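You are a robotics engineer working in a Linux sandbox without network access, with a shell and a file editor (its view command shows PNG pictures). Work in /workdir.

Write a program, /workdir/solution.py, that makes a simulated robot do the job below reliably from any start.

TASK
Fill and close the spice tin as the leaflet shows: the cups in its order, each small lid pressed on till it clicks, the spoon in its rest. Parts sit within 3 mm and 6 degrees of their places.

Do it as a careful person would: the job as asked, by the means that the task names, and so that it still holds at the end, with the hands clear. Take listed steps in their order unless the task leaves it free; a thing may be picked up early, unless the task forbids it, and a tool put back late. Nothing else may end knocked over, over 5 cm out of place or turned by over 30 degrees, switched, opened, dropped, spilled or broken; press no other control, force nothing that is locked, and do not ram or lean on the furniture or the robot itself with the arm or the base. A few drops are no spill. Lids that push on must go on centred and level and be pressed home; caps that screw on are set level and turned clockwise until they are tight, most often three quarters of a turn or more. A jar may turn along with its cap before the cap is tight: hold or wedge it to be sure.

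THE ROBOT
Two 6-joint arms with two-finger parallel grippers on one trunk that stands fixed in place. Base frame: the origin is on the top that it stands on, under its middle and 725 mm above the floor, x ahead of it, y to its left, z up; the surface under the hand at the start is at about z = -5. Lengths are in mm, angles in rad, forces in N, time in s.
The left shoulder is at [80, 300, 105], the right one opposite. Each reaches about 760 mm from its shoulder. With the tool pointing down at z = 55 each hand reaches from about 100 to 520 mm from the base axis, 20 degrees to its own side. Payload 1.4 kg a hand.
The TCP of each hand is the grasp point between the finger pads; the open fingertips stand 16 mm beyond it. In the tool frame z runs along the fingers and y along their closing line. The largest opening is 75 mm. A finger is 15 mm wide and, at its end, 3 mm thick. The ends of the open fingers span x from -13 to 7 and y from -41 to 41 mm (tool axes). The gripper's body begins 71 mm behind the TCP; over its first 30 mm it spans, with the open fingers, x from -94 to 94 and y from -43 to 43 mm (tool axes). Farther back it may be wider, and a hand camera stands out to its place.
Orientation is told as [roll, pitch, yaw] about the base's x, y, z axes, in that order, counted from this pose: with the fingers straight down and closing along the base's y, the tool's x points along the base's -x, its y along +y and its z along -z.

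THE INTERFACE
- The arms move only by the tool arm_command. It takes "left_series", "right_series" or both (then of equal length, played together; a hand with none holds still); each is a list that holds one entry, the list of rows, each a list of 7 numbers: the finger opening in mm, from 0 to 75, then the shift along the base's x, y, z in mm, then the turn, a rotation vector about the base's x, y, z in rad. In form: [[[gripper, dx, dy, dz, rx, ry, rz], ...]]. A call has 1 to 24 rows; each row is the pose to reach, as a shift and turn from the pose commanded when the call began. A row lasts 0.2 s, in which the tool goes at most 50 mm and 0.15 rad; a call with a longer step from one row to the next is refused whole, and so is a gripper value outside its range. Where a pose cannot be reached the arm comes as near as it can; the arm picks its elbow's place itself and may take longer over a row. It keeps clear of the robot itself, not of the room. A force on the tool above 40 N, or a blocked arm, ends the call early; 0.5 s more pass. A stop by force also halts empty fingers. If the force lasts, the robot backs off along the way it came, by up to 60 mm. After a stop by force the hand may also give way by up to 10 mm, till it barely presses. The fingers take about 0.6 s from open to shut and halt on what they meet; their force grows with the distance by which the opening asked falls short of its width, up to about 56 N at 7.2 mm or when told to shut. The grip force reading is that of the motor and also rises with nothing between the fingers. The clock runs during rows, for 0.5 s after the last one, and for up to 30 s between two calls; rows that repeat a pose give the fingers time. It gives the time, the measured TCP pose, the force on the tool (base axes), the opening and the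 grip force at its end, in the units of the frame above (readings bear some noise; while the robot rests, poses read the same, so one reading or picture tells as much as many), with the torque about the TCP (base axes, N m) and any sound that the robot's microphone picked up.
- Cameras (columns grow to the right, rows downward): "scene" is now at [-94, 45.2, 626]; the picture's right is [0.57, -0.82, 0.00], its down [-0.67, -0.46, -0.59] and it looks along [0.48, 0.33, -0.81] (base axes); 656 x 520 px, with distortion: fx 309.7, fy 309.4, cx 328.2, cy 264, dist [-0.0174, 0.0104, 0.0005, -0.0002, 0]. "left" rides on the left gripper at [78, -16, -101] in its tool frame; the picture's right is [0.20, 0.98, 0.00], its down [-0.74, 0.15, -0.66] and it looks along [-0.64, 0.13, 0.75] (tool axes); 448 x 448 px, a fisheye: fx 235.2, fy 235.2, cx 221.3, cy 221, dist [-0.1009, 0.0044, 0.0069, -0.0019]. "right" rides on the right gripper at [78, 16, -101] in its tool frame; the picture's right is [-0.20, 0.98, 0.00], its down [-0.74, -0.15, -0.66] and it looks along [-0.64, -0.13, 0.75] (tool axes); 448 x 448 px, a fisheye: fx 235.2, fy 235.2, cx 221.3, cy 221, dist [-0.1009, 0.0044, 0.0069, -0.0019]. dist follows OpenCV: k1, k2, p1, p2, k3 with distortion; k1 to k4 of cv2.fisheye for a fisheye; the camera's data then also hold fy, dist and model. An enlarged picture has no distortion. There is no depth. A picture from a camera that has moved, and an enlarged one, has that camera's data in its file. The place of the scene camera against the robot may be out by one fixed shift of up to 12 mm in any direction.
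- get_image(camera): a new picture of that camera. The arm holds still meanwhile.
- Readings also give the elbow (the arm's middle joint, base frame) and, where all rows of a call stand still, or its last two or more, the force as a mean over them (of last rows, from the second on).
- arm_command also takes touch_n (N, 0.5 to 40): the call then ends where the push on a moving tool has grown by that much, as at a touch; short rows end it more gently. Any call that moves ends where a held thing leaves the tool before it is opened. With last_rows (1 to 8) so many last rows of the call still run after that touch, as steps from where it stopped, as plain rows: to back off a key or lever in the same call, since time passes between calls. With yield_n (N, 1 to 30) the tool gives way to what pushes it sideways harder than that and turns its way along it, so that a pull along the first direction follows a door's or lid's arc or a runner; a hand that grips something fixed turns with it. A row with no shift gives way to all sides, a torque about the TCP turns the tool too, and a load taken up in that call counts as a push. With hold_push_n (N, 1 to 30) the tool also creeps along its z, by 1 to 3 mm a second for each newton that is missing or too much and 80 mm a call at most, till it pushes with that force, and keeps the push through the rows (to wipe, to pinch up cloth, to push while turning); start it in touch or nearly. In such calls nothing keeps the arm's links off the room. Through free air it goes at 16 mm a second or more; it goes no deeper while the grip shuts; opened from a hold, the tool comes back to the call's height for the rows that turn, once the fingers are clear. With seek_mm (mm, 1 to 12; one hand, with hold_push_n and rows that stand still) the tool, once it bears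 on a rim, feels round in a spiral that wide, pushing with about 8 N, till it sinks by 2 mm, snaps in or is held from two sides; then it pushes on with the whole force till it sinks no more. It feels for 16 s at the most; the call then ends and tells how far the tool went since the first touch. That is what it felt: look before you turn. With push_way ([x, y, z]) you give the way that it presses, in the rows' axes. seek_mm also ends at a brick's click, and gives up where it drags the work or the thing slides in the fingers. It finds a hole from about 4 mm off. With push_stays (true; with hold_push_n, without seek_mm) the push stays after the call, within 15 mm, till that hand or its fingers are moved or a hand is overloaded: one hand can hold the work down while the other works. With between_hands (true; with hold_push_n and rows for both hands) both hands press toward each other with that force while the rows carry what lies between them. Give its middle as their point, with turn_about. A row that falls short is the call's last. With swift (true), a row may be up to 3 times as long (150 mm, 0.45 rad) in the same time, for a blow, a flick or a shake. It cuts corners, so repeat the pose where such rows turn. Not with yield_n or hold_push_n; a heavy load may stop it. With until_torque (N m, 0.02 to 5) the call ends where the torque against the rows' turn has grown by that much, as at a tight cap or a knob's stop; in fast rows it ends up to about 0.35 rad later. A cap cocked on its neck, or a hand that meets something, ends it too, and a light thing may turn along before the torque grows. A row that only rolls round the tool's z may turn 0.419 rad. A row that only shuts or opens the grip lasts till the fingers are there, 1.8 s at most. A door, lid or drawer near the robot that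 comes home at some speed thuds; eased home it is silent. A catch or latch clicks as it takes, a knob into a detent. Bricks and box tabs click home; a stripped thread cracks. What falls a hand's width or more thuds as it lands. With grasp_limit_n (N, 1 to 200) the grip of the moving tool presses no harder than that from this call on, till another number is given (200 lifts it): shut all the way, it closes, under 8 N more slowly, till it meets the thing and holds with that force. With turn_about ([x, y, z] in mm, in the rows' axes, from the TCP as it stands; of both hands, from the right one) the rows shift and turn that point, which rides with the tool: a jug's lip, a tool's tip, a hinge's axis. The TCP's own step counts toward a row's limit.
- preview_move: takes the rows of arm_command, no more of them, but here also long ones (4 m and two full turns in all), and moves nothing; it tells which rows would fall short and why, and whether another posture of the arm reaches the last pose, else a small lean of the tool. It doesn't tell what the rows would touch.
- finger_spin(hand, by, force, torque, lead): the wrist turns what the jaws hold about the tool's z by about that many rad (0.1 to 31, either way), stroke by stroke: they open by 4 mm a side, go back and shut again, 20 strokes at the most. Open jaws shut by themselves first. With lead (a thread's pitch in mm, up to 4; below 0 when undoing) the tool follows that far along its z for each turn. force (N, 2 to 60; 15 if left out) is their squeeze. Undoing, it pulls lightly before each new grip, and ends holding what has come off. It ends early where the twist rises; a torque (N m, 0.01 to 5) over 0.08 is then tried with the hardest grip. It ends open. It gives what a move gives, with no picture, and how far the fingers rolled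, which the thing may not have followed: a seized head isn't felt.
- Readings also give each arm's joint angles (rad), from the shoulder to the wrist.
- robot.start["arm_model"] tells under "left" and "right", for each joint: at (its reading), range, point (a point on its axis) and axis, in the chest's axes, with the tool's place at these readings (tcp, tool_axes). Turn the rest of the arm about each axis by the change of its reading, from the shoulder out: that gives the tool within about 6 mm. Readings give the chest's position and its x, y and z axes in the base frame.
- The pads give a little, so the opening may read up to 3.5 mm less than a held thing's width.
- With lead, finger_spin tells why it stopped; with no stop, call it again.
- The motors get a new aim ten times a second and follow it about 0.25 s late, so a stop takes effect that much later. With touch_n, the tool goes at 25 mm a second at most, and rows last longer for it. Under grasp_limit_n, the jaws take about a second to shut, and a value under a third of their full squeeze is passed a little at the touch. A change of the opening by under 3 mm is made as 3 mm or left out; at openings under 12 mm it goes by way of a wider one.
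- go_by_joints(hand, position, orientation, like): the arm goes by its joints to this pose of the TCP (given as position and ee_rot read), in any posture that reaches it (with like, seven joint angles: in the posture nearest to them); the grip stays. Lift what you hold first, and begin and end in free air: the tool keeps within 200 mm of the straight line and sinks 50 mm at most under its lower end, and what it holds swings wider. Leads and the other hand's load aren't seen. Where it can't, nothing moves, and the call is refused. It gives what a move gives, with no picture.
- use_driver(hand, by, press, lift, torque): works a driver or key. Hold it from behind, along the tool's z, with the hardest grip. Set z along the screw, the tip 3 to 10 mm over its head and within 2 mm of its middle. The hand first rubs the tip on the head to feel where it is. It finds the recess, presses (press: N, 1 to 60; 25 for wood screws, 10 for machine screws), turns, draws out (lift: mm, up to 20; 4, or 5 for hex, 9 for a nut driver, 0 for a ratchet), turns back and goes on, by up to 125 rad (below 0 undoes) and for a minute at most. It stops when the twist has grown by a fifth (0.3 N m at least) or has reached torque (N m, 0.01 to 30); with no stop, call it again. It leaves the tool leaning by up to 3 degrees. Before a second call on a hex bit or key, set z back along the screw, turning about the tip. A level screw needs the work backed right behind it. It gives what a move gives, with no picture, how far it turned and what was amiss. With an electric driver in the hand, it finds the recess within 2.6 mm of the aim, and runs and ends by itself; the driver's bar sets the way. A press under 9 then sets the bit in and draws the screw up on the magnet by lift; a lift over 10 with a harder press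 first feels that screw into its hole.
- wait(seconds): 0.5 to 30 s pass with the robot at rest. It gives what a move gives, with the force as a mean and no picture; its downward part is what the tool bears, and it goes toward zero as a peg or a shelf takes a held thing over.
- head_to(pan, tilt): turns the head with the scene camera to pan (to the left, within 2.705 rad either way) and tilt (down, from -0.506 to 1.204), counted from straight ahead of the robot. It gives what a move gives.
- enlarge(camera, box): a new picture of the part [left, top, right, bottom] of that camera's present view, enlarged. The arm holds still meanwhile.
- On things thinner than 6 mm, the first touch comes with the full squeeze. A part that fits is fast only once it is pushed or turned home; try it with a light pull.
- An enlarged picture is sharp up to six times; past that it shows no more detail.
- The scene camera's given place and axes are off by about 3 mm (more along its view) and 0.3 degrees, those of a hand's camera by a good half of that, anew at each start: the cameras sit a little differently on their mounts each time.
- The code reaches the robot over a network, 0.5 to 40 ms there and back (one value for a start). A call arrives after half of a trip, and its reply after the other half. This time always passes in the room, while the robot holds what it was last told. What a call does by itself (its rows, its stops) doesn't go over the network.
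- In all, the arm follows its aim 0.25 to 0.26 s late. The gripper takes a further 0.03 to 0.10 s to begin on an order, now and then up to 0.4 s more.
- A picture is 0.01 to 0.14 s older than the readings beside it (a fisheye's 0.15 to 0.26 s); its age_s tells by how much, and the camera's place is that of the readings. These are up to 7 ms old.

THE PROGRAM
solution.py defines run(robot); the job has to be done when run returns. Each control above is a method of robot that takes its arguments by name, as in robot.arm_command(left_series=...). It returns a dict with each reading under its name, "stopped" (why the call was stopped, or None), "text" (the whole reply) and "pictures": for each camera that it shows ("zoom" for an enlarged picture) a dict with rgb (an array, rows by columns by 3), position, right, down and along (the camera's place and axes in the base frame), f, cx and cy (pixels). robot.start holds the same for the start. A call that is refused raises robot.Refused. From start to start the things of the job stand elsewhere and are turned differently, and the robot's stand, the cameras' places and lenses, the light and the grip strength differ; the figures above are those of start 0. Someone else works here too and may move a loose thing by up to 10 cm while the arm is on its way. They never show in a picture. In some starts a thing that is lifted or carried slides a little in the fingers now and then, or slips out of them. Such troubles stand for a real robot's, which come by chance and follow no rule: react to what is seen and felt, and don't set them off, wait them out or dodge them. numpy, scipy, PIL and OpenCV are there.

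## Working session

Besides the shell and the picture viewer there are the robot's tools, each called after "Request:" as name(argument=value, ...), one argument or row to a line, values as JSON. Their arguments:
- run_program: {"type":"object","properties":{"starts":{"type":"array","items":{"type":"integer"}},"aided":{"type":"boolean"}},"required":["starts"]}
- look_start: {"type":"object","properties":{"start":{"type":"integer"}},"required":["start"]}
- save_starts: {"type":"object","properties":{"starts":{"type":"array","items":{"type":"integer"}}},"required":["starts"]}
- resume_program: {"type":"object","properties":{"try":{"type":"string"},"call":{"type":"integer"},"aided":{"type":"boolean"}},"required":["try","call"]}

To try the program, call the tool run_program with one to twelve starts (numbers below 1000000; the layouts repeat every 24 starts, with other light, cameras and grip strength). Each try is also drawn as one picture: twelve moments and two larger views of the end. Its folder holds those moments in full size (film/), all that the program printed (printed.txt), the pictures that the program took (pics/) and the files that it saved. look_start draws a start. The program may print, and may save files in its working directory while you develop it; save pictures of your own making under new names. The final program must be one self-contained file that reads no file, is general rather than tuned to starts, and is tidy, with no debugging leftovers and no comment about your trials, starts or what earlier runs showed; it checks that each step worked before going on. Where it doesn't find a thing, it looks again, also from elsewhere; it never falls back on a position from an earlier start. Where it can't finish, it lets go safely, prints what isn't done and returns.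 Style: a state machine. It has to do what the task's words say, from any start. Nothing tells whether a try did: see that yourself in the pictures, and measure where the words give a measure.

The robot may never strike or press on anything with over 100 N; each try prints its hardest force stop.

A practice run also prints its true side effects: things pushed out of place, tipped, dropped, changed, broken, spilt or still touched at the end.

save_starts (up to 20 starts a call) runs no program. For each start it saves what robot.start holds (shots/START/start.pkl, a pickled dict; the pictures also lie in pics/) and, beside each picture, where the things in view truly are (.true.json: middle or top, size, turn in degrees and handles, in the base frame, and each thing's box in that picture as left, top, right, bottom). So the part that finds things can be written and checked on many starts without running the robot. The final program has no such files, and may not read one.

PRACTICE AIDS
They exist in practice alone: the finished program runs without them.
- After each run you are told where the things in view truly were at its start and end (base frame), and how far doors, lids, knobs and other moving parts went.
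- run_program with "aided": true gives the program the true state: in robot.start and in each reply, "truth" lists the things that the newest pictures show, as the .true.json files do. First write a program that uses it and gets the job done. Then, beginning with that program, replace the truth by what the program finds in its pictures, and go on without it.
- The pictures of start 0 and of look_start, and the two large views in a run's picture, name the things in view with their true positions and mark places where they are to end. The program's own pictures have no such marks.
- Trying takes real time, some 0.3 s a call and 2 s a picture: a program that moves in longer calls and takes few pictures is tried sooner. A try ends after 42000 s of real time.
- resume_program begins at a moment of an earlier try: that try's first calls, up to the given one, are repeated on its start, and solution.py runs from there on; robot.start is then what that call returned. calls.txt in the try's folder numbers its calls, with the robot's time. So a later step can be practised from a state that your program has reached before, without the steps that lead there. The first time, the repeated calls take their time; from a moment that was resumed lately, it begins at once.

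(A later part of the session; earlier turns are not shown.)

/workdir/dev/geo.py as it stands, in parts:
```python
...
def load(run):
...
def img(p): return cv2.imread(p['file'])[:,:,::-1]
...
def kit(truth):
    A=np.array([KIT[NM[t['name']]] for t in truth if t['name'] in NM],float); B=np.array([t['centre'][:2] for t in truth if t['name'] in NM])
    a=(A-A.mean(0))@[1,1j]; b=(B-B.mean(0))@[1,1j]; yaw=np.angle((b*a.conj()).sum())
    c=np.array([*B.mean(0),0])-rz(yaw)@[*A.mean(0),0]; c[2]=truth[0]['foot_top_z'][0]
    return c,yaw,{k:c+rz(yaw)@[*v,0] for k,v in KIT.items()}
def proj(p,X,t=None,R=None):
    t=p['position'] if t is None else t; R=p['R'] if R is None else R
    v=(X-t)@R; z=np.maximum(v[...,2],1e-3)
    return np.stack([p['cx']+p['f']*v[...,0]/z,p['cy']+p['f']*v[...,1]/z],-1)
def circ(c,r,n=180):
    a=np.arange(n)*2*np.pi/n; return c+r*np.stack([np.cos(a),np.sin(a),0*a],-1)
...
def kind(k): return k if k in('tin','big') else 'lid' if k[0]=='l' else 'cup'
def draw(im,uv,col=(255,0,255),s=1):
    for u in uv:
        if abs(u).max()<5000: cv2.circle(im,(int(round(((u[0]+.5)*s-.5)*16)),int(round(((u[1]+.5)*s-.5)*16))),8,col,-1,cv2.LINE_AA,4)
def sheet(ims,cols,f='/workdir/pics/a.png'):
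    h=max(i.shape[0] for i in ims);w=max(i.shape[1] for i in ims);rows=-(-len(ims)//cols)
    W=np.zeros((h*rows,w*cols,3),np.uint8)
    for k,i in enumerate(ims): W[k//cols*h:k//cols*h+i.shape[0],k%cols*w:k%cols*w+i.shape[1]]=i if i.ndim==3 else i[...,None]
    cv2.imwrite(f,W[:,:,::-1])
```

View /workdir/pics/a.png

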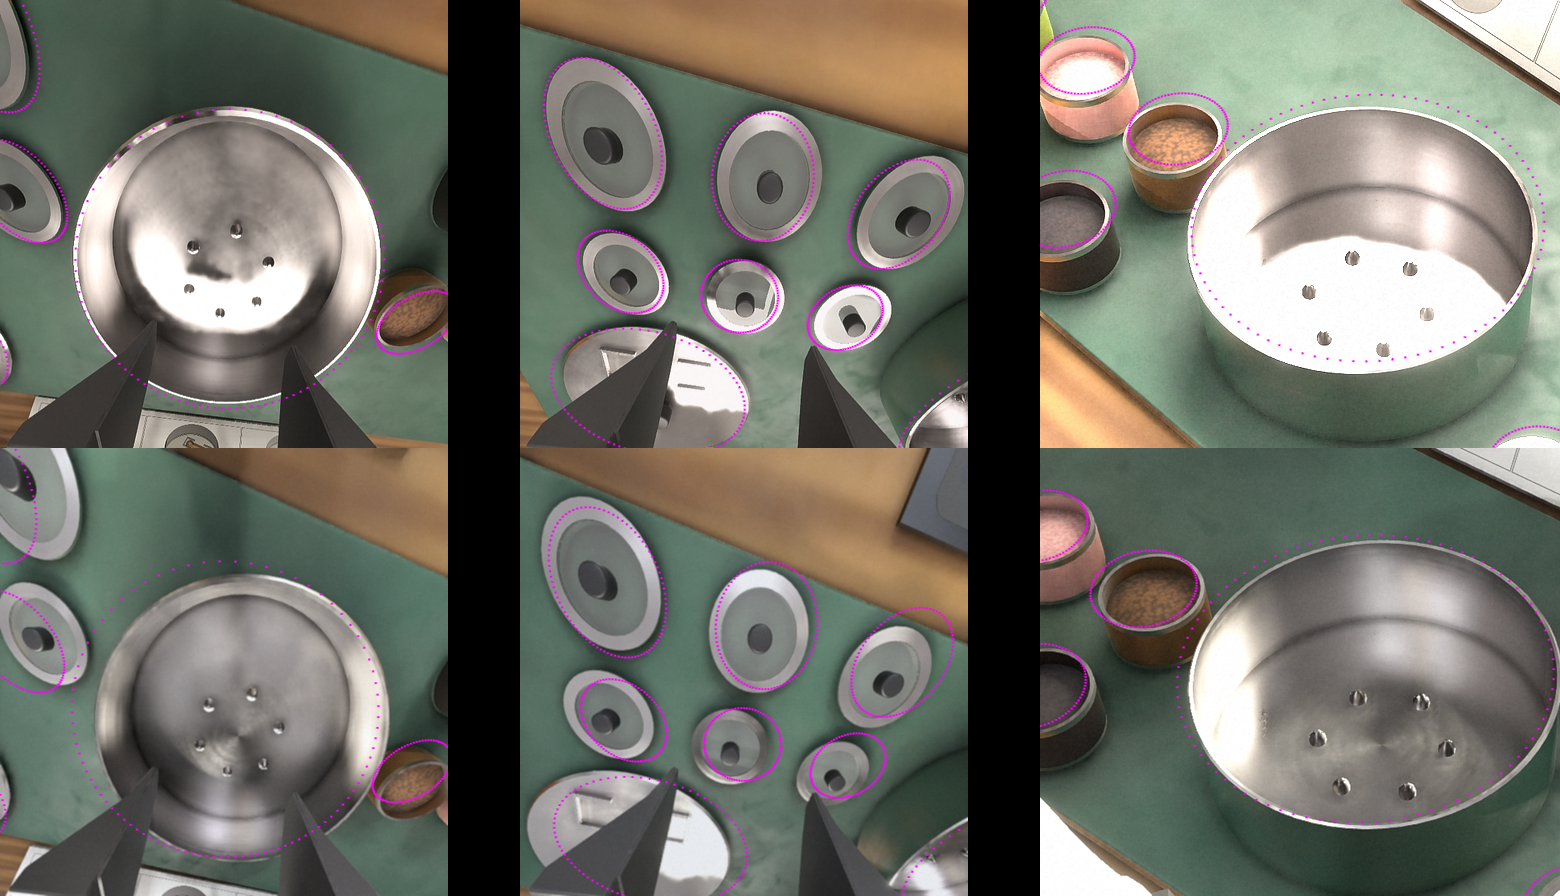

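```bash
cd /workdir; cat > dev/fit.py <<'E'
from geo import *
BINS=12
class Edges:
    def __init__(s,rgb):
        lab=cv2.cvtColor(np.ascontiguousarray(rgb).astype(np.float32)/255,cv2.COLOR_RGB2Lab)
        lab=cv2.GaussianBlur(lab,(0,0),0.7); s.lab=lab
        s.gx=cv2.Scharr(lab,-1,1,0)/32; s.gy=cv2.Scharr(lab,-1,0,1)/32; s._dt=None; s.h,s.w=lab.shape[:2]
    def dt(s):
        if s._dt is None:
            xx,yy,xy=(s.gx**2).sum(2),(s.gy**2).sum(2),(s.gx*s.gy).sum(2)
            ang=0.5*np.arctan2(2*xy,xx-yy); mag=np.sqrt(np.hypot(xx-yy,2*xy))
            e=cv2.Canny((mag*np.cos(ang)*100).astype(np.int16),(mag*np.sin(ang)*100).astype(np.int16),150,300,L2gradient=True)>0
            s._dt=np.stack([cv2.distanceTransform((~(e&(np.abs(np.sin(ang-b*np.pi/BINS))<0.3))).astype(np.uint8),cv2.DIST_L2,3) for b in range(BINS)])
        return s._dt
    def along(s,uv,n,reach):
        o=np.arange(-reach-1,reach+1.01,0.5); P=(uv[:,None]+o[None,:,None]*n[:,None]).astype(np.float32)
        gx=cv2.remap(s.gx,P,None,cv2.INTER_CUBIC); gy=cv2.remap(s.gy,P,None,cv2.INTER_CUBIC)
        a=np.linalg.norm(gx*n[:,None,:1]+gy*n[:,None,1:],axis=2); b=np.linalg.norm(gy*n[:,None,:1]-gx*n[:,None,1:],axis=2)
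        l,m,r=a[:,:-4],a[:,2:-2],a[:,4:]
        ok=(m>=a[:,1:-3])&(m>a[:,3:-1])&(m>l)&(m>r)&(m>1.3)&(b[:,2:-2]<0.5*m)
        d=o[2:-2]+np.clip(0.5*(l-r)/np.minimum(l-2*m+r,-1e-6),-.5,.5)
        d=np.where(ok,d,99); k=np.abs(d).argmin(1); i=np.arange(len(uv))
        return d[i,k],m[i,k]
def lin(fn,x):
    uv,uv2=fn(x); J=np.stack([(fn(x+1e-3*e)[0]-uv)/1e-3 for e in np.eye(len(x))],-1)
    t=uv2-uv; t/=np.linalg.norm(t,axis=1,keepdims=True)+1e-12
    return uv,np.stack([t[:,1],-t[:,0]],1),J
def inside(E,uv,m=3): return (uv[:,0]>m)&(uv[:,1]>m)&(uv[:,0]<E.w-1-m)&(uv[:,1]<E.h-1-m)
def coarse(E,fn,n,rng=np.random.default_rng(0),N=1500):
    uv,nr,J=lin(fn,np.zeros(n)); k=np.flatnonzero(inside(E,uv)); k=k[::max(1,len(k)//250)]
    uv,nr,J=uv[k],nr[k],J[k]; b=np.round(np.arctan2(nr[:,1],nr[:,0])/np.pi*BINS).astype(int)%BINS; D=E.dt()
    X=rng.normal(size=(N*2,n))
    for cap in (12,10,8,6,5,4,3,3,2.5,2,2,2):
        P=np.rint(uv+(X@J.reshape(-1,n).T).reshape(len(X),-1,2)).astype(int)
        c=np.minimum(D[b,P[...,1].clip(0,E.h-1),P[...,0].clip(0,E.w-1)],cap).mean(1)/cap+0.002*(X*X).sum(1)
        el=X[np.argsort(c)[:60]]
        X=np.vstack([el,el[rng.integers(0,60,N)]+0.6*rng.multivariate_normal(np.zeros(n),np.cov(el.T),N)])
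    return el[0]
def fine(items,x,scales=(3,2,1.5,1,1,.8,.8)):
    for sc in scales:
        A=[];B=[];W=[]
        for E,fn in items:
            uv,nr,J=lin(fn,x); k=inside(E,uv)
            if not k.any(): continue
            d,m=E.along(uv[k],nr[k],2*sc+1); A.append(np.einsum('ij,ijk->ik',nr[k],J[k])); B.append(d); W.append(np.clip(1-(d/(2*sc))**2,0,1)**2*np.minimum(m/4,1))
        A=np.vstack(A);B=np.hstack(B);W=np.hstack(W)
        H=A.T@(A*W[:,None])+np.eye(len(x)); x=x+np.linalg.solve(H,A.T@(W*B)-x)
    return x,H,(np.abs(B)<1).mean(),np.sqrt((W*B*B).sum()/W.sum())
def rings(lst,step=2.5):
    X=[];T=[]
    for c,r in lst:
        n=int(2*np.pi*r/step); P=circ(np.zeros(3),r,n); X.append(c+P); T.append(np.cross([0,0,1],P)/r)
    return np.vstack(X),np.vstack(T)
E
cat > dev/t3.py <<'E'
from fit import *
import sys
np.set_printoptions(precision=2,suppress=True,linewidth=200)
RG={'tin':[(94,64),(92,64)],'big':[(95,11)],'cup':[(29,34),(26.5,34)],'lid':[(28.5,7),(21.5,7)]}
out={};ims=[]
for s in (8,1,0):
    L,P=load(f'/workdir/runs/005_start{s}'); c,yaw,K=kit(L[0][2]['truth'])
    X,T=rings([(v+[0,0,h],r) for k,v in K.items() for r,h in RG[kind(k)]])
    for i,p in enumerate(P):
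        sg=np.array([7,7,7,.04,.04,.04]) if p['cam']=='left' else np.array([8,8,8,.005,.005,.005])
        pose=lambda x:(p['position']+x[:3]*sg[:3],Rot.from_rotvec(x[3:]*sg[3:]).as_matrix()@p['R'])
        fn=lambda x:(proj(p,X,*pose(x)),proj(p,X+.1*T,*pose(x)))
        E=Edges(img(p)); x,H,fr,rms=max((fine([(E,fn)],coarse(E,fn,6)) for _ in range(2)),key=lambda a:a[2])
        p['t1'],p['R1']=pose(x); p['H']=H/np.outer(sg,sg); p['fr']=fr
        if s==0: print(s,i,x[:3]*sg[:3],np.degrees(x[3:]*sg[3:]),round(fr,2),round(rms,2))
    out[s]=(P,K,yaw)
pickle.dump(out,open('fit1.pkl','wb'))
E
cd dev; time python3 t3.py
cat > t4.py <<'E'
from fit import *
out=pickle.load(open('fit1.pkl','rb'))
G={'tin':(np.arange(84,98,.1),np.arange(-2,68,.2)),'big':(np.arange(85,99,.1),np.arange(-2,33,.1)),'cup':(np.arange(19,33,.1),np.arange(-2,38,.1)),'lid':(np.arange(4,32,.1),np.arange(-2,24,.1))}
acc={k:0 for k in G};cnt={k:0 for k in G}
for s,(P,K,yaw) in out.items():
    for p in [P[0]]+P[16:]:
        if p['fr']<.45: continue
        E=Edges(img(p))
        xx,yy,xy=(E.gx**2).sum(2),(E.gy**2).sum(2),(E.gx*E.gy).sum(2); mag=np.sqrt(np.hypot(xx-yy,2*xy))
        m=mag/(cv2.GaussianBlur(mag,(0,0),1.5)+1.5)
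        for k,v in K.items():
            u=proj(p,v,p['t1'],p['R1'])
            if not inside(E,u[None],20)[0]: continue
            rr,zz=G[kind(k)]; R,Z=np.meshgrid(rr,zz)
            for a in np.arange(24)*np.pi/12:
                uv=proj(p,v+np.stack([R*np.cos(a),R*np.sin(a),Z],-1),p['t1'],p['R1']).astype(np.float32)
                acc[kind(k)]+=cv2.remap(m,uv,None,cv2.INTER_LINEAR); cnt[kind(k)]+=cv2.remap(np.ones_like(m),uv,None,cv2.INTER_LINEAR)
from scipy.ndimage import maximum_filter
ims=[]
for k in G:
    a=acc[k]/cnt[k]; pk=np.argwhere((a==maximum_filter(a,15)))
    print(k,sorted([(round(float(a[i,j]),2),round(float(G[k][0][j]),1),round(float(G[k][1][i]),1)) for i,j in pk])[::-1][:7])
    ims.append(cv2.normalize(a[::-1],None,0,255,cv2.NORM_MINMAX).astype(np.uint8))
sheet(ims,4)
E
time python3 t4.py
```

```text
0 0 [ 0.75 -7.92  4.4 ] [-2.48  1.26  4.22] 0.72 0.52
0 1 [ 3.22 -6.86  4.87] [-2.76  1.56  4.02] 0.61 0.5
0 2 [ 6.22 -5.99  6.27] [-2.96  1.24  3.8 ] 0.55 0.52
0 3 [10.2  -4.73  6.5 ] [-2.88  1.24  4.  ] 0.6 0.52
0 4 [ 6.05 -5.03  6.81] [-3.07  1.34  4.05] 0.57 0.49
0 5 [ 2.68 -7.76  4.95] [-2.39  1.41  4.4 ] 0.66 0.51
0 6 [-5.65 -3.51 -0.59] [-2.07  1.86  4.53] 0.59 0.46
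0 7 [ 2.49 -8.51  4.59] [-2.45  1.43  4.09] 0.67 0.52
0 8 [  9.08 -10.86   6.23] [-1.14  3.36  4.55] 0.83 0.42
0 9 [ 2.58 -8.68  4.8 ] [-2.41  1.53  4.12] 0.68 0.52
0 10 [ 3.02 -7.97  2.04] [-2.9   1.1   3.97] 0.6 0.5
0 11 [ 2.59 -7.5   4.42] [-2.53  1.38  4.32] 0.65 0.52
0 12 [ 4.02 -5.43  4.49] [-3.65  1.49  3.86] 0.7 0.46
0 13 [ 2.45 -8.35  4.53] [-2.44  1.41  4.23] 0.69 0.5
0 14 [ 1.95 -6.93  4.45] [-1.86  1.65  4.36] 0.73 0.51
0 15 [ 2.54 -8.33  4.52] [-2.42  1.48  4.29] 0.68 0.52
0 16 [ 5.14 -2.28  4.62] [-0.36  2.97  4.05] 0.71 0.49
0 17 [6.06 0.17 2.41] [0.89 2.71 4.22] 0.7 0.52
0 18 [7.42 1.77 1.66] [2.67 3.4  4.4 ] 0.79 0.39
0 19 [6.93 4.52 0.19] [3.67 2.49 4.17] 0.83 0.38
0 20 [2.9  1.71 3.55] [1.15 2.77 4.2 ] 0.75 0.46
0 21 [ 1.08 -2.48  4.27] [0.37 2.96 4.14] 0.81 0.45
0 22 [ 4.75 -8.52  0.72] [-4.23  0.23  4.26] 0.76 0.41
0 23 [12.31 -9.34  2.51] [-4.22 -0.08  3.93] 0.72 0.41
0 24 [  9.06 -10.56   0.64] [-3.26 -2.1   3.18] 0.46 0.5
0 25 [ 9.52 -9.97  0.68] [-3.51 -2.63  2.87] 0.46 0.52
0 26 [ 7.21 -8.25  0.31] [-3.55 -2.52  3.35] 0.49 0.5
0 27 [-5.54 10.93  3.26] [-0.44 -0.18 -0.41] 0.7 0.46
0 28 [1.27 5.96 8.64] [-0.04  0.57 -0.3 ] 0.68 0.45
0 29 [-4.9  13.29 -2.58] [-0.31 -0.39 -0.27] 0.57 0.49
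0 30 [0.93 8.46 2.47] [-0.17  0.22 -0.14] 0.49 0.49
0 31 [6.3  7.25 5.4 ] [-0.09  0.77 -0.17] 0.78 0.46
0 32 [3.6  5.16 2.05] [ 0.07  0.44 -0.08] 0.76 0.41
0 33 [-6.49  1.05  8.71] [ 0.6   0.   -0.44] 0.71 0.36
0 34 [-4.53  9.67  3.36] [-0.34 -0.13 -0.27] 0.73 0.48
tin [(1.1, 94.1, 64.0), (0.59, 93.1, -1.8), (0.59, 91.9, -0.8), (0.55, 90.5, 9.2), (0.54, 95.4, 0.6), (0.53, 84.4, 47.4), (0.52, 89.2, 2.0)]
big [(0.91, 95.1, 10.4), (0.85, 93.5, 12.3), (0.51, 86.4, 21.3), (0.44, 95.5, 26.2), (0.44, 85.0, 27.9), (0.43, 95.3, 23.3), (0.43, 91.9, 28.0)]
cup [(1.06, 26.8, 34.0), (0.94, 29.0, 34.0), (0.9, 29.5, 30.8), (0.8, 29.4, 5.5), (0.7, 26.7, 23.9), (0.7, 24.5, 25.2), (0.67, 30.0, 20.3)]
lid [(1.33, 28.6, 7.1), (1.06, 21.9, 7.3), (1.01, 6.7, 19.3), (1.0, 6.8, 7.4), (0.59, 25.8, -1.1), (0.56, 25.3, 16.1), (0.42, 14.6, 23.9)]
real	0m26.959s
user	0m52.579s
sys	0m0.758s

real	0m13.066s
user	0m12.993s
sys	0m0.308s
```

View /workdir/pics/a.png

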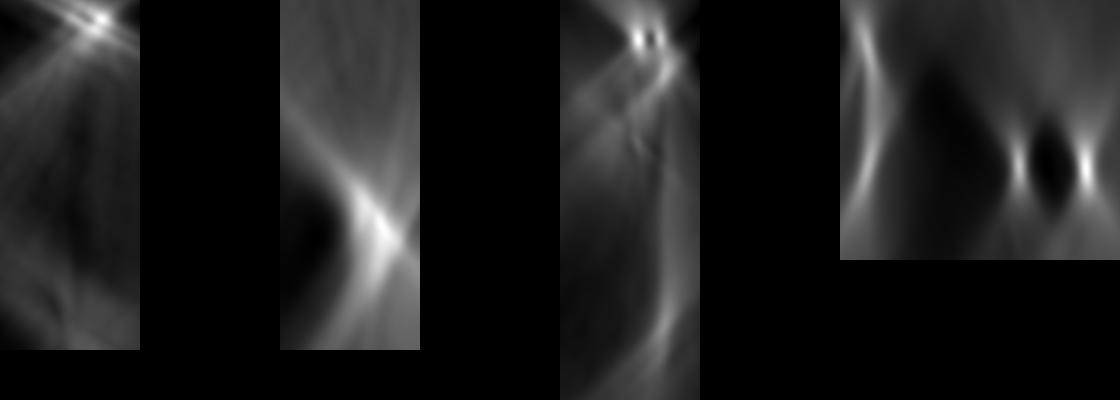

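```bash
cd /workdir/dev; export OMP_NUM_THREADS=1 OPENBLAS_NUM_THREADS=1
sed -i "s/^RG=.*/RG={'tin':[(94,64),(92,64)],'big':[(95,10.4),(93.5,12.3)],'cup':[(29,34),(26.8,34)],'lid':[(28.6,7.2),(21.9,7.2)]}/; s/if s==0: print/if 0: print/" t3.py; python3 t3.py
cat > t5.py <<'E'
from fit import *
from scipy.optimize import least_squares
np.set_printoptions(precision=2,suppress=True,linewidth=200)
out=pickle.load(open('fit1.pkl','rb'))
Mt=np.array([-78.42,-15.28,100.8]); MR=Rot.from_rotvec([1.6353,2.0068,0.751]).as_matrix()
for s,(P,K,yaw) in out.items():
    P=[p for p in P if p['cam']=='left']
    for p in P:
        R=p['R']@MR.T; p['q']=ik(p['position']-R@Mt,R)
        C=np.linalg.inv(p['H'])*16+np.diag([.2]*3+[.001]*3)**2; p['L']=np.linalg.cholesky(np.linalg.inv(C)).T
    def model(x,q):
        p,R=fk(q); 
        a=np.sin(q[1]); b=np.sin(q[1]+q[2]-.24)-1
        dq=x[:6]*.04+np.array([0,x[12]*a+x[13]*b,x[14]*b,0,0,0])*.01+x[15:21]*SG*(q-[0,.3,1.5,1.3,1.57,0])
        p,R=fk(q+dq); return p+R@(Mt+x[6:9]*2)+x[21:24]*.4,R@Rot.from_rotvec(x[9:12]*.003).as_matrix()@MR
    def err(x,p):
        t,R=model(x,p['q']); return np.r_[p['t1']-t,Rot.from_matrix(p['R1']@R.T).as_rotvec()]
    for SG in (0,.02):
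        r=least_squares(lambda x:np.r_[np.concatenate([p['L']@err(x,p) for p in P]),x],np.zeros(24),loss='soft_l1',f_scale=2); x=r.x
        print(s,'cost',r.cost,'off',np.degrees(x[:6]*.04),'mount',x[6:9]*2,np.degrees(x[9:12]*.003),'sag',x[12:15],'gain%',x[15:21]*SG*100,x[21:]*.4)
    if s!=1:
      for i,p in enumerate(P):
        e=err(x,p); R=fk(p['q'])[1]; print('  ',i,p['q'],'tcp',e[:3]-np.cross(e[3:],R@Mt),np.degrees(e[3:]),round(p['fr'],2))
E
python3 t5.py
```

```text
8 cost 337.4369643518173 off [-0.43 -1.6   1.78 -2.91 -1.28 -1.85] mount [ 1.54 -3.37  1.42] [ 0.34 -0.54 -0.05] sag [2.65 0.14 0.01] gain% [-0.  0.  0. -0. -0. -0.] [-5.46  1.03  0.03]
8 cost 323.52526603531055 off [-0.45 -1.85  1.88 -3.19 -1.36 -1.88] mount [ 0.61 -3.51  2.96] [ 0.45 -0.68 -0.05] sag [ 5.9   0.13 -0.12] gain% [ 0.08 -2.53  0.7   1.93 -1.27 -0.26] [-4.96  0.93  0.1 ]
   0 [ 0.02 -0.01  1.69  1.46  1.57 -0.19] tcp [-1.22 -0.9  -0.67] [-0.07 -0.49 -0.16] 0.78
   1 [ 0.02 -0.01  1.89  1.26  1.57 -0.19] tcp [-0.53 -0.52  0.81] [ 0.12 -0.38 -0.03] 0.72
   2 [-0.06 -0.01  1.89  1.26  1.57  0.23] tcp [0.06 0.65 0.67] [-0.92  0.23 -0.42] 0.71
   3 [-0.13 -0.05  1.93  1.26  1.57  0.66] tcp [-0.24  0.28  0.64] [-0.8   0.07 -0.3 ] 0.63
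   4 [-0.05 -0.01  1.89  1.26  1.57  0.24] tcp [0.17 1.84 0.79] [-0.92  0.27 -0.13] 0.72
   5 [ 0.03 -0.01  1.89  1.26  1.57 -0.18] tcp [-0.27  0.28  0.4 ] [ 0.14 -0.25  0.25] 0.71
   6 [ 0.16 -0.1   1.98  1.26  1.57 -1.05] tcp [-0.12 -0.45  0.71] [0.54 0.   0.16] 0.57
   7 [ 0.02 -0.01  1.89  1.26  1.57 -0.19] tcp [-0.48 -0.99  0.65] [ 0.13 -0.39 -0.36] 0.72
   8 [ 0.06  0.18  1.69  1.28  1.57 -0.16] tcp [ 1.32 -2.09  1.18] [1.38 0.43 0.13] 0.84
   9 [ 0.03 -0.    1.89  1.26  1.57 -0.18] tcp [-0.32 -0.84  0.52] [ 0.11 -0.28 -0.04] 0.69
   10 [-0.03 -0.23  2.08  1.29  1.57 -0.23] tcp [ 1.11 -0.88 -1.32] [-0.02  0.15 -0.11] 0.7
   11 [ 0.02 -0.01  1.89  1.26  1.57 -0.19] tcp [-0.68  0.42  0.59] [ 0.12 -0.37  0.2 ] 0.73
   12 [-0.11  0.03  1.86  1.26  1.57 -0.32] tcp [0.53 2.09 0.03] [-1.02  0.03 -0.36] 0.77
   13 [ 0.02 -0.01  1.89  1.26  1.57 -0.19] tcp [-0.1  -0.32  0.48] [ 0.11 -0.25  0.04] 0.71
   14 [ 0.17 -0.02  1.91  1.26  1.57 -0.04] tcp [-0.27 -0.93 -0.33] [ 0.33 -0.26  0.07] 0.75
   15 [ 0.02 -0.    1.89  1.26  1.57 -0.18] tcp [-0.66 -0.23  0.49] [ 0.12 -0.31  0.11] 0.7
   16 [0.61 0.05 1.75 1.34 1.56 0.39] tcp [-0.42 -0.95 -1.84] [ 0.45 -0.09  0.09] 0.79
   17 [0.87 0.11 1.89 1.14 1.56 0.66] tcp [ 0.36 -0.21 -2.72] [ 0.5 -0.3  0.1] 0.8
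   18 [1.18 0.37 1.51 1.25 1.57 0.38] tcp [-0.94 -0.92 -4.27] [ 0.74 -0.79  0.13] 0.86
   19 [1.43 0.56 1.31 1.26 1.57 0.22] tcp [-1.22 -0.7  -5.36] [ 0.73 -0.94  0.04] 0.83
   20 [0.92 0.59 1.06 1.48 1.57 0.21] tcp [-1.27  0.48 -1.2 ] [ 0.22 -0.78  0.23] 0.86
   21 [ 0.68  0.07  1.6   1.46  1.57 -0.03] tcp [-0.47 -2.15 -1.51] [ 1.01 -0.15  0.01] 0.85
   22 [-0.46  0.25  1.4   1.49  1.57 -0.67] tcp [ 0.57  1.64 -0.95] [-0.73  0.17  0.1 ] 0.85
   23 [-0.71  0.41  1.46  1.27  1.57 -0.42] tcp [ 0.41  2.09 -0.17] [-0.91 -0.04 -0.04] 0.81
   24 [-0.88  0.86  0.74  1.53  1.57 -0.1 ] tcp [-0.64  0.82  0.31] [-0.67 -0.73 -0.05] 0.87
   25 [-0.88  0.86  0.74  1.53  1.57 -0.1 ] tcp [-0.62  0.81  0.32] [-0.67 -0.72 -0.04] 0.87
   26 [-0.86  0.87  0.73  1.54  1.57 -0.13] tcp [-1.19  1.22  0.26] [-0.67 -0.67  0.05] 0.92
1 cost 395.5842181737295 off [-0.02 -1.59  1.35 -2.74  0.12 -0.91] mount [-1.73  0.82  2.23] [-0.17 -0.14  0.01] sag [ 3.43 -0.5  -0.13] gain% [-0.  0.  0.  0. -0. -0.] [-6.49 -0.64  0.07]
1 cost 383.3275264623354 off [-0.02 -1.14  0.55 -2.09  0.07 -0.93] mount [-2.51  0.68 -0.13] [-0.08 -0.22  0.01] sag [ 1.88 -0.44 -0.43] gain% [-0.01  1.82  0.87  0.68 -0.91 -0.27] [-6.26 -0.67  0.  ]
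0 cost 366.1897997913991 off [-0.68 -0.74  0.89  2.84 -1.96  3.46] mount [-2.09 -0.62 -1.38] [ 0.21 -0.75  0.01] sag [ 2.29  0.08 -0.02] gain% [-0.  0.  0.  0. -0. -0.] [14.67  3.26 -0.01]
0 cost 357.1237396130079 off [-0.68 -0.68  1.08  2.46 -2.01  3.46] mount [-2.51 -0.68  0.17] [ 0.25 -0.76  0.01] sag [ 2.9   0.04 -0.17] gain% [-0.23 -0.43  0.3   1.26 -0.99 -0.26] [14.33  3.37  0.05]
   0 [-0.24 -0.04  1.71  1.47  1.57 -0.26] tcp [-1.26  0.16  0.2 ] [-0.1  -0.3   0.04] 0.71
   1 [-0.25 -0.05  1.92  1.28  1.57 -0.26] tcp [ 0.09 -0.03  0.53] [-0.12 -0.13 -0.1 ] 0.64
   2 [-0.33 -0.04  1.91  1.28  1.57  0.15] tcp [-0.83  0.86  0.6 ] [-0.91 -0.36 -0.36] 0.56
   3 [-0.41 -0.07  1.94  1.27  1.57  0.57] tcp [-0.88  0.34 -0.01] [-0.58 -0.51  0.03] 0.59
   4 [-0.33 -0.04  1.91  1.27  1.57  0.16] tcp [-1.93  0.6  -0.57] [-0.37 -1.08  0.12] 0.57
   5 [-0.25 -0.04  1.91  1.27  1.57 -0.26] tcp [-0.12  0.17  0.85] [ 0.3  -0.22  0.3 ] 0.7
   6 [-0.11 -0.15  2.    1.28  1.57 -1.13] tcp [ 0.27 -0.4   1.59] [ 0.91 -0.15  0.05] 0.53
   7 [-0.24 -0.05  1.92  1.27  1.57 -0.26] tcp [-0.19 -1.22  0.51] [ 0.25 -0.21 -0.03] 0.69
   8 [-0.2   0.14  1.73  1.27  1.57 -0.22] tcp [ 2.53 -1.48  0.38] [1.14 1.16 0.31] 0.84
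   9 [-0.24 -0.04  1.91  1.28  1.57 -0.26] tcp [-0.43 -1.38  0.76] [ 0.27 -0.25 -0.05] 0.69
   10 [-0.32 -0.26  2.09  1.31  1.57 -0.33] tcp [ 0.6   0.01 -1.6 ] [-0.3   0.04 -0.19] 0.62
   11 [-0.24 -0.05  1.92  1.27  1.57 -0.26] tcp [-0.09  0.27  0.23] [ 0.05 -0.23  0.2 ] 0.66
   12 [-0.38 -0.    1.87  1.27  1.57 -0.4 ] tcp [0.12 1.87 0.52] [-0.99  0.07 -0.37] 0.69
   13 [-0.24 -0.04  1.91  1.28  1.57 -0.26] tcp [-0.23 -0.82  0.42] [ 0.24 -0.2   0.11] 0.71
   14 [-0.09 -0.07  1.94  1.28  1.57 -0.11] tcp [-0.24  0.24  0.04] [ 0.06 -0.26  0.15] 0.73
   15 [-0.25 -0.05  1.91  1.28  1.57 -0.26] tcp [-0.39 -0.55  0.3 ] [ 0.21 -0.17  0.17] 0.69
   16 [ 0.37 -0.02  1.82  1.34  1.56  0.35] tcp [ 0.57 -0.72 -1.62] [ 0.14  0.2  -0.09] 0.72
   17 [0.65 0.02 1.97 1.15 1.56 0.63] tcp [ 0.08 -0.04 -2.48] [ 0.33 -0.14 -0.01] 0.78
   18 [1.   0.28 1.62 1.23 1.57 0.38] tcp [-1.05 -0.56 -3.99] [ 0.8  -0.54  0.1 ] 0.8
   19 [1.25 0.48 1.43 1.23 1.57 0.24] tcp [-1.76 -1.13 -5.56] [ 1.18 -1.54 -0.32] 0.73
   20 [0.71 0.5  1.2  1.44 1.57 0.19] tcp [-0.8  -0.3  -0.82] [ 0.35 -0.45 -0.01] 0.83
   21 [ 0.46  0.01  1.66  1.46  1.57 -0.06] tcp [ 0.36 -1.53 -1.59] [ 0.78  0.11 -0.16] 0.82
   22 [-0.72  0.25  1.38  1.49  1.57 -0.74] tcp [-0.12  1.5  -0.01] [-0.73 -0.12  0.05] 0.76
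   23 [-0.96  0.44  1.41  1.29  1.57 -0.48] tcp [0.83 1.03 0.01] [-0.94  0.01 -0.24] 0.73
   24 [-1.1   0.82  0.8   1.48  1.57 -0.2 ] tcp [-3.46 -0.5   1.68] [ 0.16 -2.26 -0.92] 0.44
   25 [-1.12  0.84  0.76  1.48  1.57 -0.22] tcp [-1.05 -1.61  1.56] [ 0.83 -2.29 -0.84] 0.51
   26 [-1.09  0.85  0.74  1.48  1.57 -0.25] tcp [-3.66  0.9   1.73] [ 0.58 -2.09 -0.46] 0.52
```

```bash
cd /workdir/dev; export OMP_NUM_THREADS=1 OPENBLAS_NUM_THREADS=1
cat > t6.py <<'E'
from fit import *
np.set_printoptions(precision=2,suppress=True,linewidth=200,formatter={'float':lambda x:f'{x:6.2f}'})
out=pickle.load(open('fit1.pkl','rb'))
Mt=np.array([-78.42,-15.28,100.8]); MR=Rot.from_rotvec([1.6353,2.0068,0.751]).as_matrix()
RG={'tin':[(94,64),(92,64)],'big':[(95,10.4),(93.5,12.3)],'cup':[(29,34),(26.8,34)],'lid':[(28.6,7.2),(21.9,7.2)]}
ims=[]
for s in (8,0):
    P,K,yaw=out[s]
    for i in (0,1,3,6,8,10,12,14,16,17,18,19,20,21,22,23,24):
        p=P[i]
        R=p['R']@MR.T; t=p['position']-R@Mt; q=ik(t,R)
        R1=p['R1']@MR.T; t1=p['t1']-R1@Mt
        print(f'{i:2}',q[[0,1,5]],'dq',np.degrees(ik(t1,R1)-q),'arm',rz(q[0])@(t1-t),'tool',R.T@(t1-t))
    for i in (1,8,19):
        p=P[i];im=cv2.resize(img(p),None,fx=1.4,fy=1.4)
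        draw(im,proj(p,rings([(v+[0,0,h],r) for k,v in K.items() for r,h in RG[kind(k)]],5)[0],p['t1'],p['R1']),s=1.4); ims.append(im)
sheet(ims[:3],3)
E
python3 t6.py
```

```text
 0 [  0.02  -0.01  -0.19] dq [  0.42  -3.60   3.03  -3.19  -1.09  -1.18] arm [ -0.83  -3.89  -0.67] tool [ -0.08  -3.98  -0.68]
 1 [  0.02  -0.01  -0.19] dq [  0.43  -3.57   2.78  -2.99  -0.89  -1.05] arm [ -0.03  -3.49   0.37] tool [  0.62  -3.43   0.37]
 3 [ -0.13  -0.05   0.66] dq [ -0.61  -2.11   1.47  -2.16  -1.40  -2.44] arm [  1.39  -0.15   1.37] tool [  1.01  -0.96   1.37]
 6 [  0.16  -0.10  -1.05] dq [  0.44  -3.78   2.82  -2.46  -1.15  -0.75] arm [ -1.82  -4.76   0.29] tool [  3.22  -3.96   0.30]
 8 [  0.06   0.18  -0.16] dq [  1.24  -1.87   1.69  -2.40   0.40  -0.14] arm [  2.50  -4.75   0.54] tool [  3.21  -4.31   0.53]
10 [ -0.03  -0.23  -0.23] dq [  0.59  -3.17   2.34  -2.75  -1.06  -0.95] arm [  1.34  -4.13  -2.44] tool [  2.26  -3.71  -2.44]
12 [ -0.11   0.03  -0.32] dq [ -1.02  -2.78   2.34  -2.73  -2.23  -2.74] arm [  1.20  -0.30  -0.48] tool [  1.23   0.10  -0.47]
14 [  0.17  -0.02  -0.04] dq [  0.88  -3.18   2.65  -3.05  -0.51  -0.55] arm [  0.58  -4.46  -0.74] tool [  0.78  -4.42  -0.75]
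16 [  0.61   0.05   0.39] dq [  1.21  -1.98   2.01  -2.82  -0.18  -0.27] arm [  2.09  -5.60  -1.40] tool [ -0.22  -5.96  -1.46]
17 [  0.87   0.11   0.66] dq [  1.13  -1.53   1.87  -3.00   0.03  -0.41] arm [  3.08  -4.89  -2.20] tool [ -0.52  -5.73  -2.25]
18 [  1.18   0.37   0.38] dq [  1.50  -0.73   1.80  -3.24   0.40   0.01] arm [  5.07  -7.60  -4.91] tool [  1.88  -8.91  -4.97]
19 [  1.43   0.56   0.22] dq [  1.43  -0.11   1.53  -3.26   0.32  -0.15] arm [  6.51  -8.38  -7.22] tool [  4.49  -9.59  -7.26]
20 [  0.92   0.59   0.21] dq [  0.99  -2.08   3.51  -4.00   0.03  -0.36] arm [  3.39  -6.19  -2.69] tool [  2.01  -6.76  -2.70]
21 [  0.68   0.07  -0.03] dq [  1.80  -1.76   1.81  -2.60   0.04   0.26] arm [  2.58  -7.90  -1.42] tool [  2.78  -7.83  -1.41]
22 [ -0.46   0.25  -0.67] dq [ -1.01  -1.87   2.18  -2.69  -2.04  -2.22] arm [  2.55   0.73  -1.33] tool [  1.55   2.15  -1.34]
23 [ -0.71   0.41  -0.42] dq [ -1.07  -1.22   1.67  -2.68  -1.99  -2.45] arm [  4.60   2.29  -1.76] tool [  3.28   3.97  -1.74]
24 [ -0.88   0.86  -0.10] dq [ -1.03  -1.21   2.43  -3.32  -2.01  -2.45] arm [  6.34   3.75  -2.55] tool [  5.94   4.33  -2.59]
 0 [ -0.24  -0.04  -0.26] dq [ -0.74   1.14  -1.21   2.04  -2.09   3.47] arm [ -3.69  -5.91   1.89] tool [ -2.06  -6.65   1.89]
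 1 [ -0.25  -0.05  -0.26] dq [ -0.57   1.45  -1.50   2.07  -2.06   3.50] arm [ -2.41  -6.50   1.95] tool [ -0.62  -6.91   1.95]
 3 [ -0.41  -0.07   0.57] dq [ -0.02   1.48  -1.31   2.00  -2.12   3.99] arm [ -0.50  -8.58   2.22] tool [ -5.05  -6.94   2.24]
 6 [ -0.11  -0.15  -1.13] dq [ -0.94   1.50  -1.54   1.99  -1.67   3.46] arm [ -4.29  -2.61   0.91] tool [  0.52  -4.99   0.91]
 8 [ -0.20   0.14  -0.22] dq [  0.36   3.08  -3.36   3.50  -0.59   4.91] arm [ -0.05  -7.10   1.64] tool [  1.51  -6.93   1.64]
10 [ -0.32  -0.26  -0.33] dq [ -0.37   1.57  -0.78   1.21  -2.25   3.61] arm [ -2.30  -8.15  -0.40] tool [  0.49  -8.46  -0.39]
12 [ -0.38  -0.00  -0.40] dq [ -0.99   2.12  -2.17   2.69  -2.89   2.78] arm [ -2.23  -6.39   1.56] tool [  0.43  -6.75   1.58]
14 [ -0.09  -0.07  -0.11] dq [ -0.99   1.22  -1.19   1.82  -1.76   3.34] arm [ -2.35  -4.08   1.78] tool [ -1.89  -4.32   1.77]
16 [  0.37  -0.02   0.35] dq [ -1.84   1.69  -1.26   2.23  -1.36   2.23] arm [ -2.06   1.68   0.73] tool [ -1.36   2.28   0.75]
17 [  0.65   0.02   0.63] dq [ -2.32   1.07  -0.50   2.05  -0.91   1.84] arm [ -4.54   5.68  -0.33] tool [ -0.30   7.27  -0.29]
18 [  1.00   0.28   0.38] dq [ -2.14   0.55   0.50   2.05  -0.50   2.24] arm [ -9.75   7.95  -2.67] tool [ -6.09  11.02  -2.60]
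19 [  1.25   0.48   0.24] dq [ -1.64   0.34   1.35   1.76   0.35   2.43] arm [-13.19   8.87  -5.26] tool [-10.77  11.71  -5.20]
20 [  0.71   0.50   0.19] dq [ -1.89   1.23  -1.11   2.76  -0.97   2.36] arm [ -6.37   6.87  -0.66] tool [ -4.95   7.96  -0.64]
21 [  0.46   0.01  -0.06] dq [ -1.79   1.61  -1.21   2.38  -1.06   2.31] arm [ -4.10   2.21   0.44] tool [ -4.23   1.96   0.44]
22 [ -0.72   0.25  -0.74] dq [ -0.14   2.51  -2.96   3.47  -2.94   4.07] arm [ -3.98 -10.20  -0.41] tool [  3.95 -10.21  -0.34]
23 [ -0.96   0.44  -0.48] dq [  0.65   2.58  -3.09   3.95  -2.67   4.49] arm [ -5.04 -14.73  -0.82] tool [  2.32 -15.40  -0.79]
24 [ -1.10   0.82  -0.20] dq [ -0.04   0.02   0.60   1.39  -3.81   3.10] arm [ -8.29 -13.13  -1.60] tool [ -5.55 -14.54  -1.21]
```

View /workdir/pics/a.png

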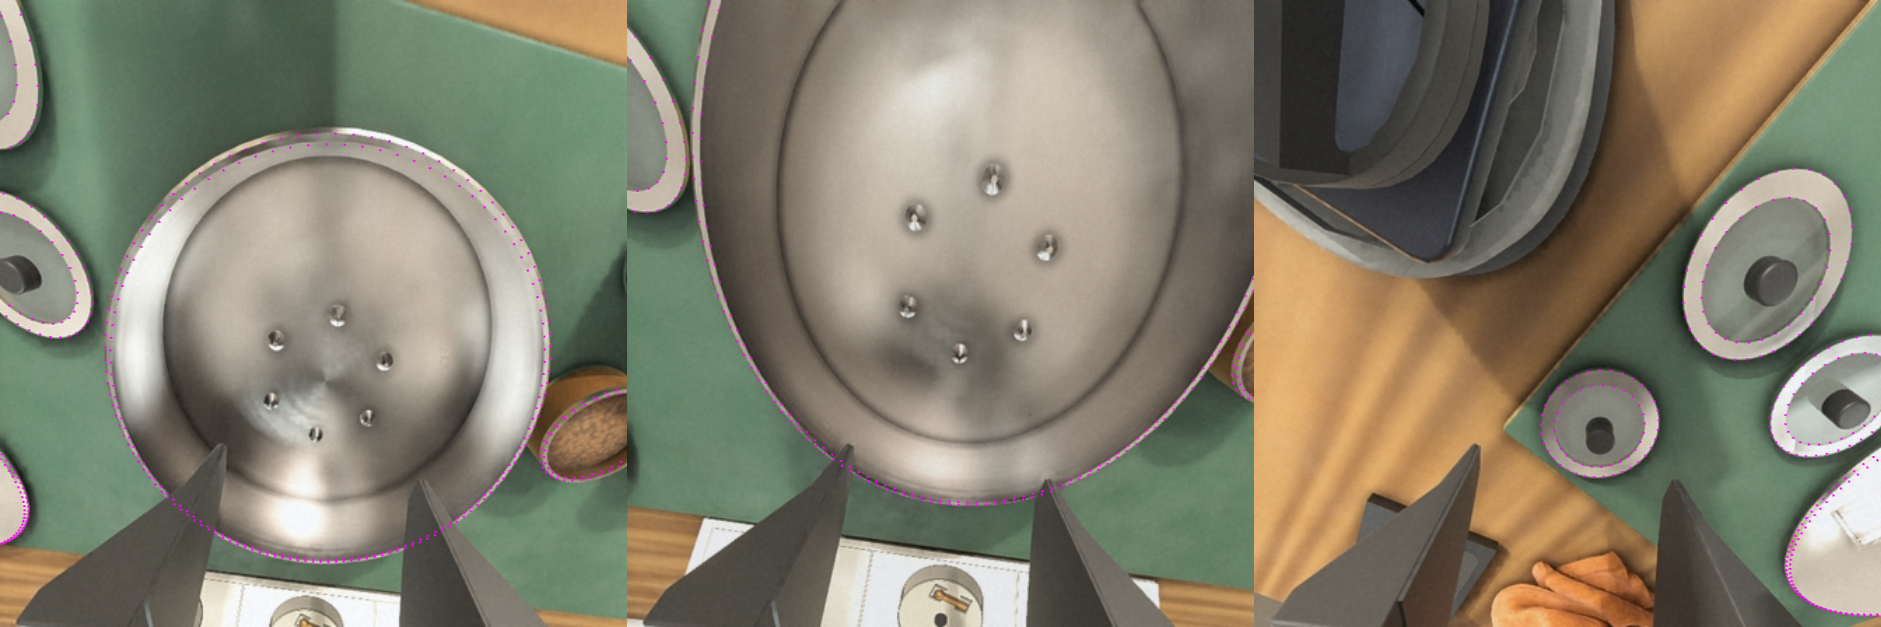

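```bash
cd /workdir/dev; export OMP_NUM_THREADS=1 OPENBLAS_NUM_THREADS=1
cat > t7.py <<'E'
from fit import *
from scipy.optimize import least_squares
np.set_printoptions(precision=2,suppress=True,linewidth=200,formatter={'float':lambda x:f'{x:5.2f}'})
out=pickle.load(open('fit1.pkl','rb'))
Mt=np.array([-78.42,-15.28,100.8]); MR=Rot.from_rotvec([1.6353,2.0068,0.751]).as_matrix()
rv=lambda v:cv2.Rodrigues(np.asarray(v,float))[0]
SG=np.r_[[.04]*6,[1.5]*3,[.003]*3,[10]*3,[.02]*3,[.01]*3]
def model(x,q):
    x=x*SG; a=np.sin(q[1]); b=np.sin(q[1]+q[2]-.24)-1
    p,R=fk(q+x[:6]+np.array([0,x[18]*a+x[19]*b,x[20]*b,0,0,0])); B=rv(x[15:18])
    p=BASE+B@(p-BASE)+x[12:15]; R=B@R
    return p+R@(Mt+x[6:9]),R@rv(x[9:12])@MR
def err(x,p):
    t,R=model(x,p['q']); return np.r_[p['t1']-t,Rot.from_matrix(p['R1']@R.T).as_rotvec()]
names=['tin','tin','big','big','cup','cup','lid','lid']
G=np.array([(94,64),(92.5,64),(95,10.4),(93.5,12.3),(29,34),(26.8,34),(28.6,7.2),(21.9,7.2)],float)
for it in range(4):
  HG=np.zeros((16,16));bG=np.zeros(16)
  for s,(P,K,yaw) in out.items():
    P=[p for p in P if p['cam']=='left'][:24]
    for p in P:
        R=p['R']@MR.T; p['q']=ik(p['position']-R@Mt,R)
        C=np.linalg.inv(p['H'])*16+np.diag([.2]*3+[.001]*3)**2; p['L']=np.linalg.cholesky(np.linalg.inv(C)).T
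    r=least_squares(lambda x:np.r_[np.concatenate([p['L']@err(x,p) for p in P]),x],np.zeros(len(SG)),loss='soft_l1',f_scale=2); x=r.x; y=x*SG
    if it==3:
        print(s,'cost',round(r.cost),'off',np.degrees(y[:6]),'mount',y[6:9],np.degrees(y[9:12]),'base',y[12:15],np.degrees(y[15:18]),'sag',np.degrees(y[18:]))
        for i,p in enumerate(P):
            e=err(x,p); R=fk(p['q'])[1]; A=rz(p['q'][0])
            if s==8: print('  ',i,p['q'][[0,1,5]],'tcp',A@(e[:3]-np.cross(e[3:],R@Mt)),np.degrees(A@e[3:]),round(p['fr'],2))
    Xs=[];Ts=[];Id=[]
    for k,v in K.items():
        for j,nm in enumerate(names):
            if nm==kind(k):
                a,b=rings([(v+[0,0,G[j,1]],G[j,0])]); Xs.append(a);Ts.append(b);Id+= [j]*len(a)
    X=np.vstack(Xs);T=np.vstack(Ts);Id=np.array(Id);N=np.cross(T,[0,0,1])
    for p in P:
        if 'E' not in p: p['E']=Edges(img(p))
        t0,R0=model(x,p['q']); sg=np.array([3,3,3,.02,.02,.02])
        pose=lambda z:(t0+z[:3]*sg[:3],rv(z[3:]*sg[3:])@R0)
        fn=lambda z:(proj(p,X,*pose(z)),proj(p,X+.1*T,*pose(z)))
        z,H,fr,rms=max((fine([(p['E'],fn)],z0) for z0 in (np.zeros(6),err(x,p)/sg)),key=lambda a:a[2])
        p['t1'],p['R1']=pose(z); p['H']=H/np.outer(sg,sg); p['fr']=fr
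        def f2(w):
            g=w[6:].reshape(-1,2); Y=X+N*g[Id,:1]+g[Id,1:]*[0,0,1]; return proj(p,Y,*pose(w[:6])),proj(p,Y+.1*T,*pose(w[:6]))
        uv,nr,J=lin(f2,np.r_[z,np.zeros(16)]); k=inside(p['E'],uv); d,m=p['E'].along(uv[k],nr[k],4); W=np.clip(1-(d/2.5)**2,0,1)**2
        A=np.einsum('ij,ijk->ik',nr[k],J[k]); H=A.T@(A*W[:,None]); b=A.T@(W*d); H[:6,:6]+=np.eye(6)*200; b[:6]-=200*z
        S=H[6:,:6]@np.linalg.inv(H[:6,:6]); HG+=H[6:,6:]-S@H[:6,6:]; bG+=b[6:]-S@b[:6]
  G+=np.linalg.solve(HG+np.eye(16)*10,bG).reshape(-1,2); print(G.ravel())
E
time python3 t7.py
```

```text
[93.81 63.70 92.22 63.61 95.06  9.85 93.39 12.00 29.05 33.46 26.83 33.61 28.61  7.66 21.91  7.86]
[93.80 63.66 92.15 63.60 95.16  9.90 93.39 12.26 29.07 33.67 26.85 33.90 28.61  7.82 21.92  8.03]
[93.64 63.66 91.98 63.48 95.16  9.62 93.33 12.05 29.07 33.70 26.86 34.02 28.61  8.02 21.93  8.24]
8 cost 108 off [-0.38  0.18  0.85 -2.44 -1.44 -1.84] mount [ 2.11 -2.82  0.16] [ 0.29 -0.13 -0.08] base [-7.49  1.01 -1.89] [-0.02 -1.68  0.09] sag [ 0.60 -0.11 -0.10]
   0 [ 0.02 -0.01 -0.19] tcp [-0.74 -1.25 -0.93] [ 0.03 -0.31 -0.09] 0.8
   1 [ 0.02 -0.01 -0.19] tcp [-0.30 -0.44  0.33] [ 0.14 -0.19  0.03] 0.77
   2 [-0.06 -0.01  0.23] tcp [ 0.12 -0.23  0.08] [-0.34  0.39 -0.43] 0.7
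   3 [-0.13 -0.05  0.66] tcp [ 0.42 -0.60  0.33] [-0.08  0.61 -0.32] 0.62
   4 [-0.05 -0.01  0.24] tcp [ 0.30  1.01  0.16] [-0.33  0.41 -0.13] 0.72
   5 [ 0.03 -0.01 -0.18] tcp [-0.13  0.31  0.05] [ 0.16 -0.17  0.29] 0.77
   6 [ 0.16 -0.10 -1.05] tcp [ 0.18  0.26  1.10] [ 0.04  0.32  0.19] 0.55
   7 [ 0.02 -0.01 -0.19] tcp [-0.24 -0.90  0.17] [ 0.14 -0.20 -0.31] 0.77
   8 [ 0.06  0.18 -0.16] tcp [ 0.95 -1.05  0.07] [ 0.91  0.28  0.18] 0.82
   9 [ 0.03 -0.00 -0.18] tcp [-0.14 -0.88  0.20] [ 0.16 -0.18 -0.01] 0.75
   10 [-0.03 -0.23 -0.23] tcp [ 0.21 -0.78 -0.57] [ 0.09 -0.16 -0.04] 0.73
   11 [ 0.02 -0.01 -0.19] tcp [-0.46  0.50  0.11] [ 0.14 -0.17  0.24] 0.78
   12 [-0.11  0.03 -0.32] tcp [ 0.49  1.18 -0.43] [-0.55  0.23 -0.33] 0.81
   13 [ 0.02 -0.01 -0.19] tcp [ 0.05 -0.32  0.18] [ 0.16 -0.17  0.07] 0.78
   14 [ 0.17 -0.02 -0.04] tcp [-0.11 -0.83 -0.19] [ 0.32 -0.18  0.05] 0.81
   15 [ 0.02 -0.00 -0.18] tcp [-0.49 -0.26  0.12] [ 0.17 -0.19  0.16] 0.75
   16 [ 0.61  0.05  0.39] tcp [ 0.34  0.42 -0.23] [-0.10  0.21 -0.01] 0.84
   17 [ 0.87  0.11  0.66] tcp [-0.11  1.04  0.06] [-0.24 -0.07 -0.04] 0.85
   18 [ 1.18  0.37  0.38] tcp [-0.08  0.21  0.21] [-0.27 -0.17 -0.01] 0.9
   19 [ 1.43  0.56  0.22] tcp [ 0.14 -0.67  0.91] [-0.24 -0.14  0.01] 0.89
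   20 [ 0.92  0.59  0.21] tcp [-0.50  1.14 -0.05] [-0.31 -0.16  0.13] 0.86
   21 [ 0.68  0.07 -0.03] tcp [ 0.83  0.62 -0.02] [-0.11  0.38 -0.01] 0.87
   22 [-0.46  0.25 -0.67] tcp [ 1.50 -0.58 -1.02] [ 0.13  0.62  0.16] 0.86
   23 [-0.71  0.41 -0.42] tcp [ 1.36  0.32 -0.26] [ 0.33  0.40  0.03] 0.81
1 cost 118 off [-0.11  0.65  0.41 -2.33 -0.10 -1.02] mount [-0.96  0.45 -0.04] [ 0.07  0.20  0.01] base [-9.23 -0.83 -0.69] [-0.08 -1.93  0.03] sag [ 0.53 -0.24 -0.16]
0 cost 86 off [-0.51  0.25  0.66  2.85 -1.99  3.52] mount [-0.10 -0.05 -0.15] [ 0.05  0.01  0.01] base [13.24  3.07 -2.93] [ 0.28 -1.55  0.13] sag [ 0.73 -0.12 -0.13]
[93.50 64.06 91.90 63.42 95.16  9.53 93.34 12.01 29.04 34.02 26.82 34.48 28.61  8.10 21.93  8.32]
real	0m22.861s
user	0m22.419s
sys	0m0.472s
```

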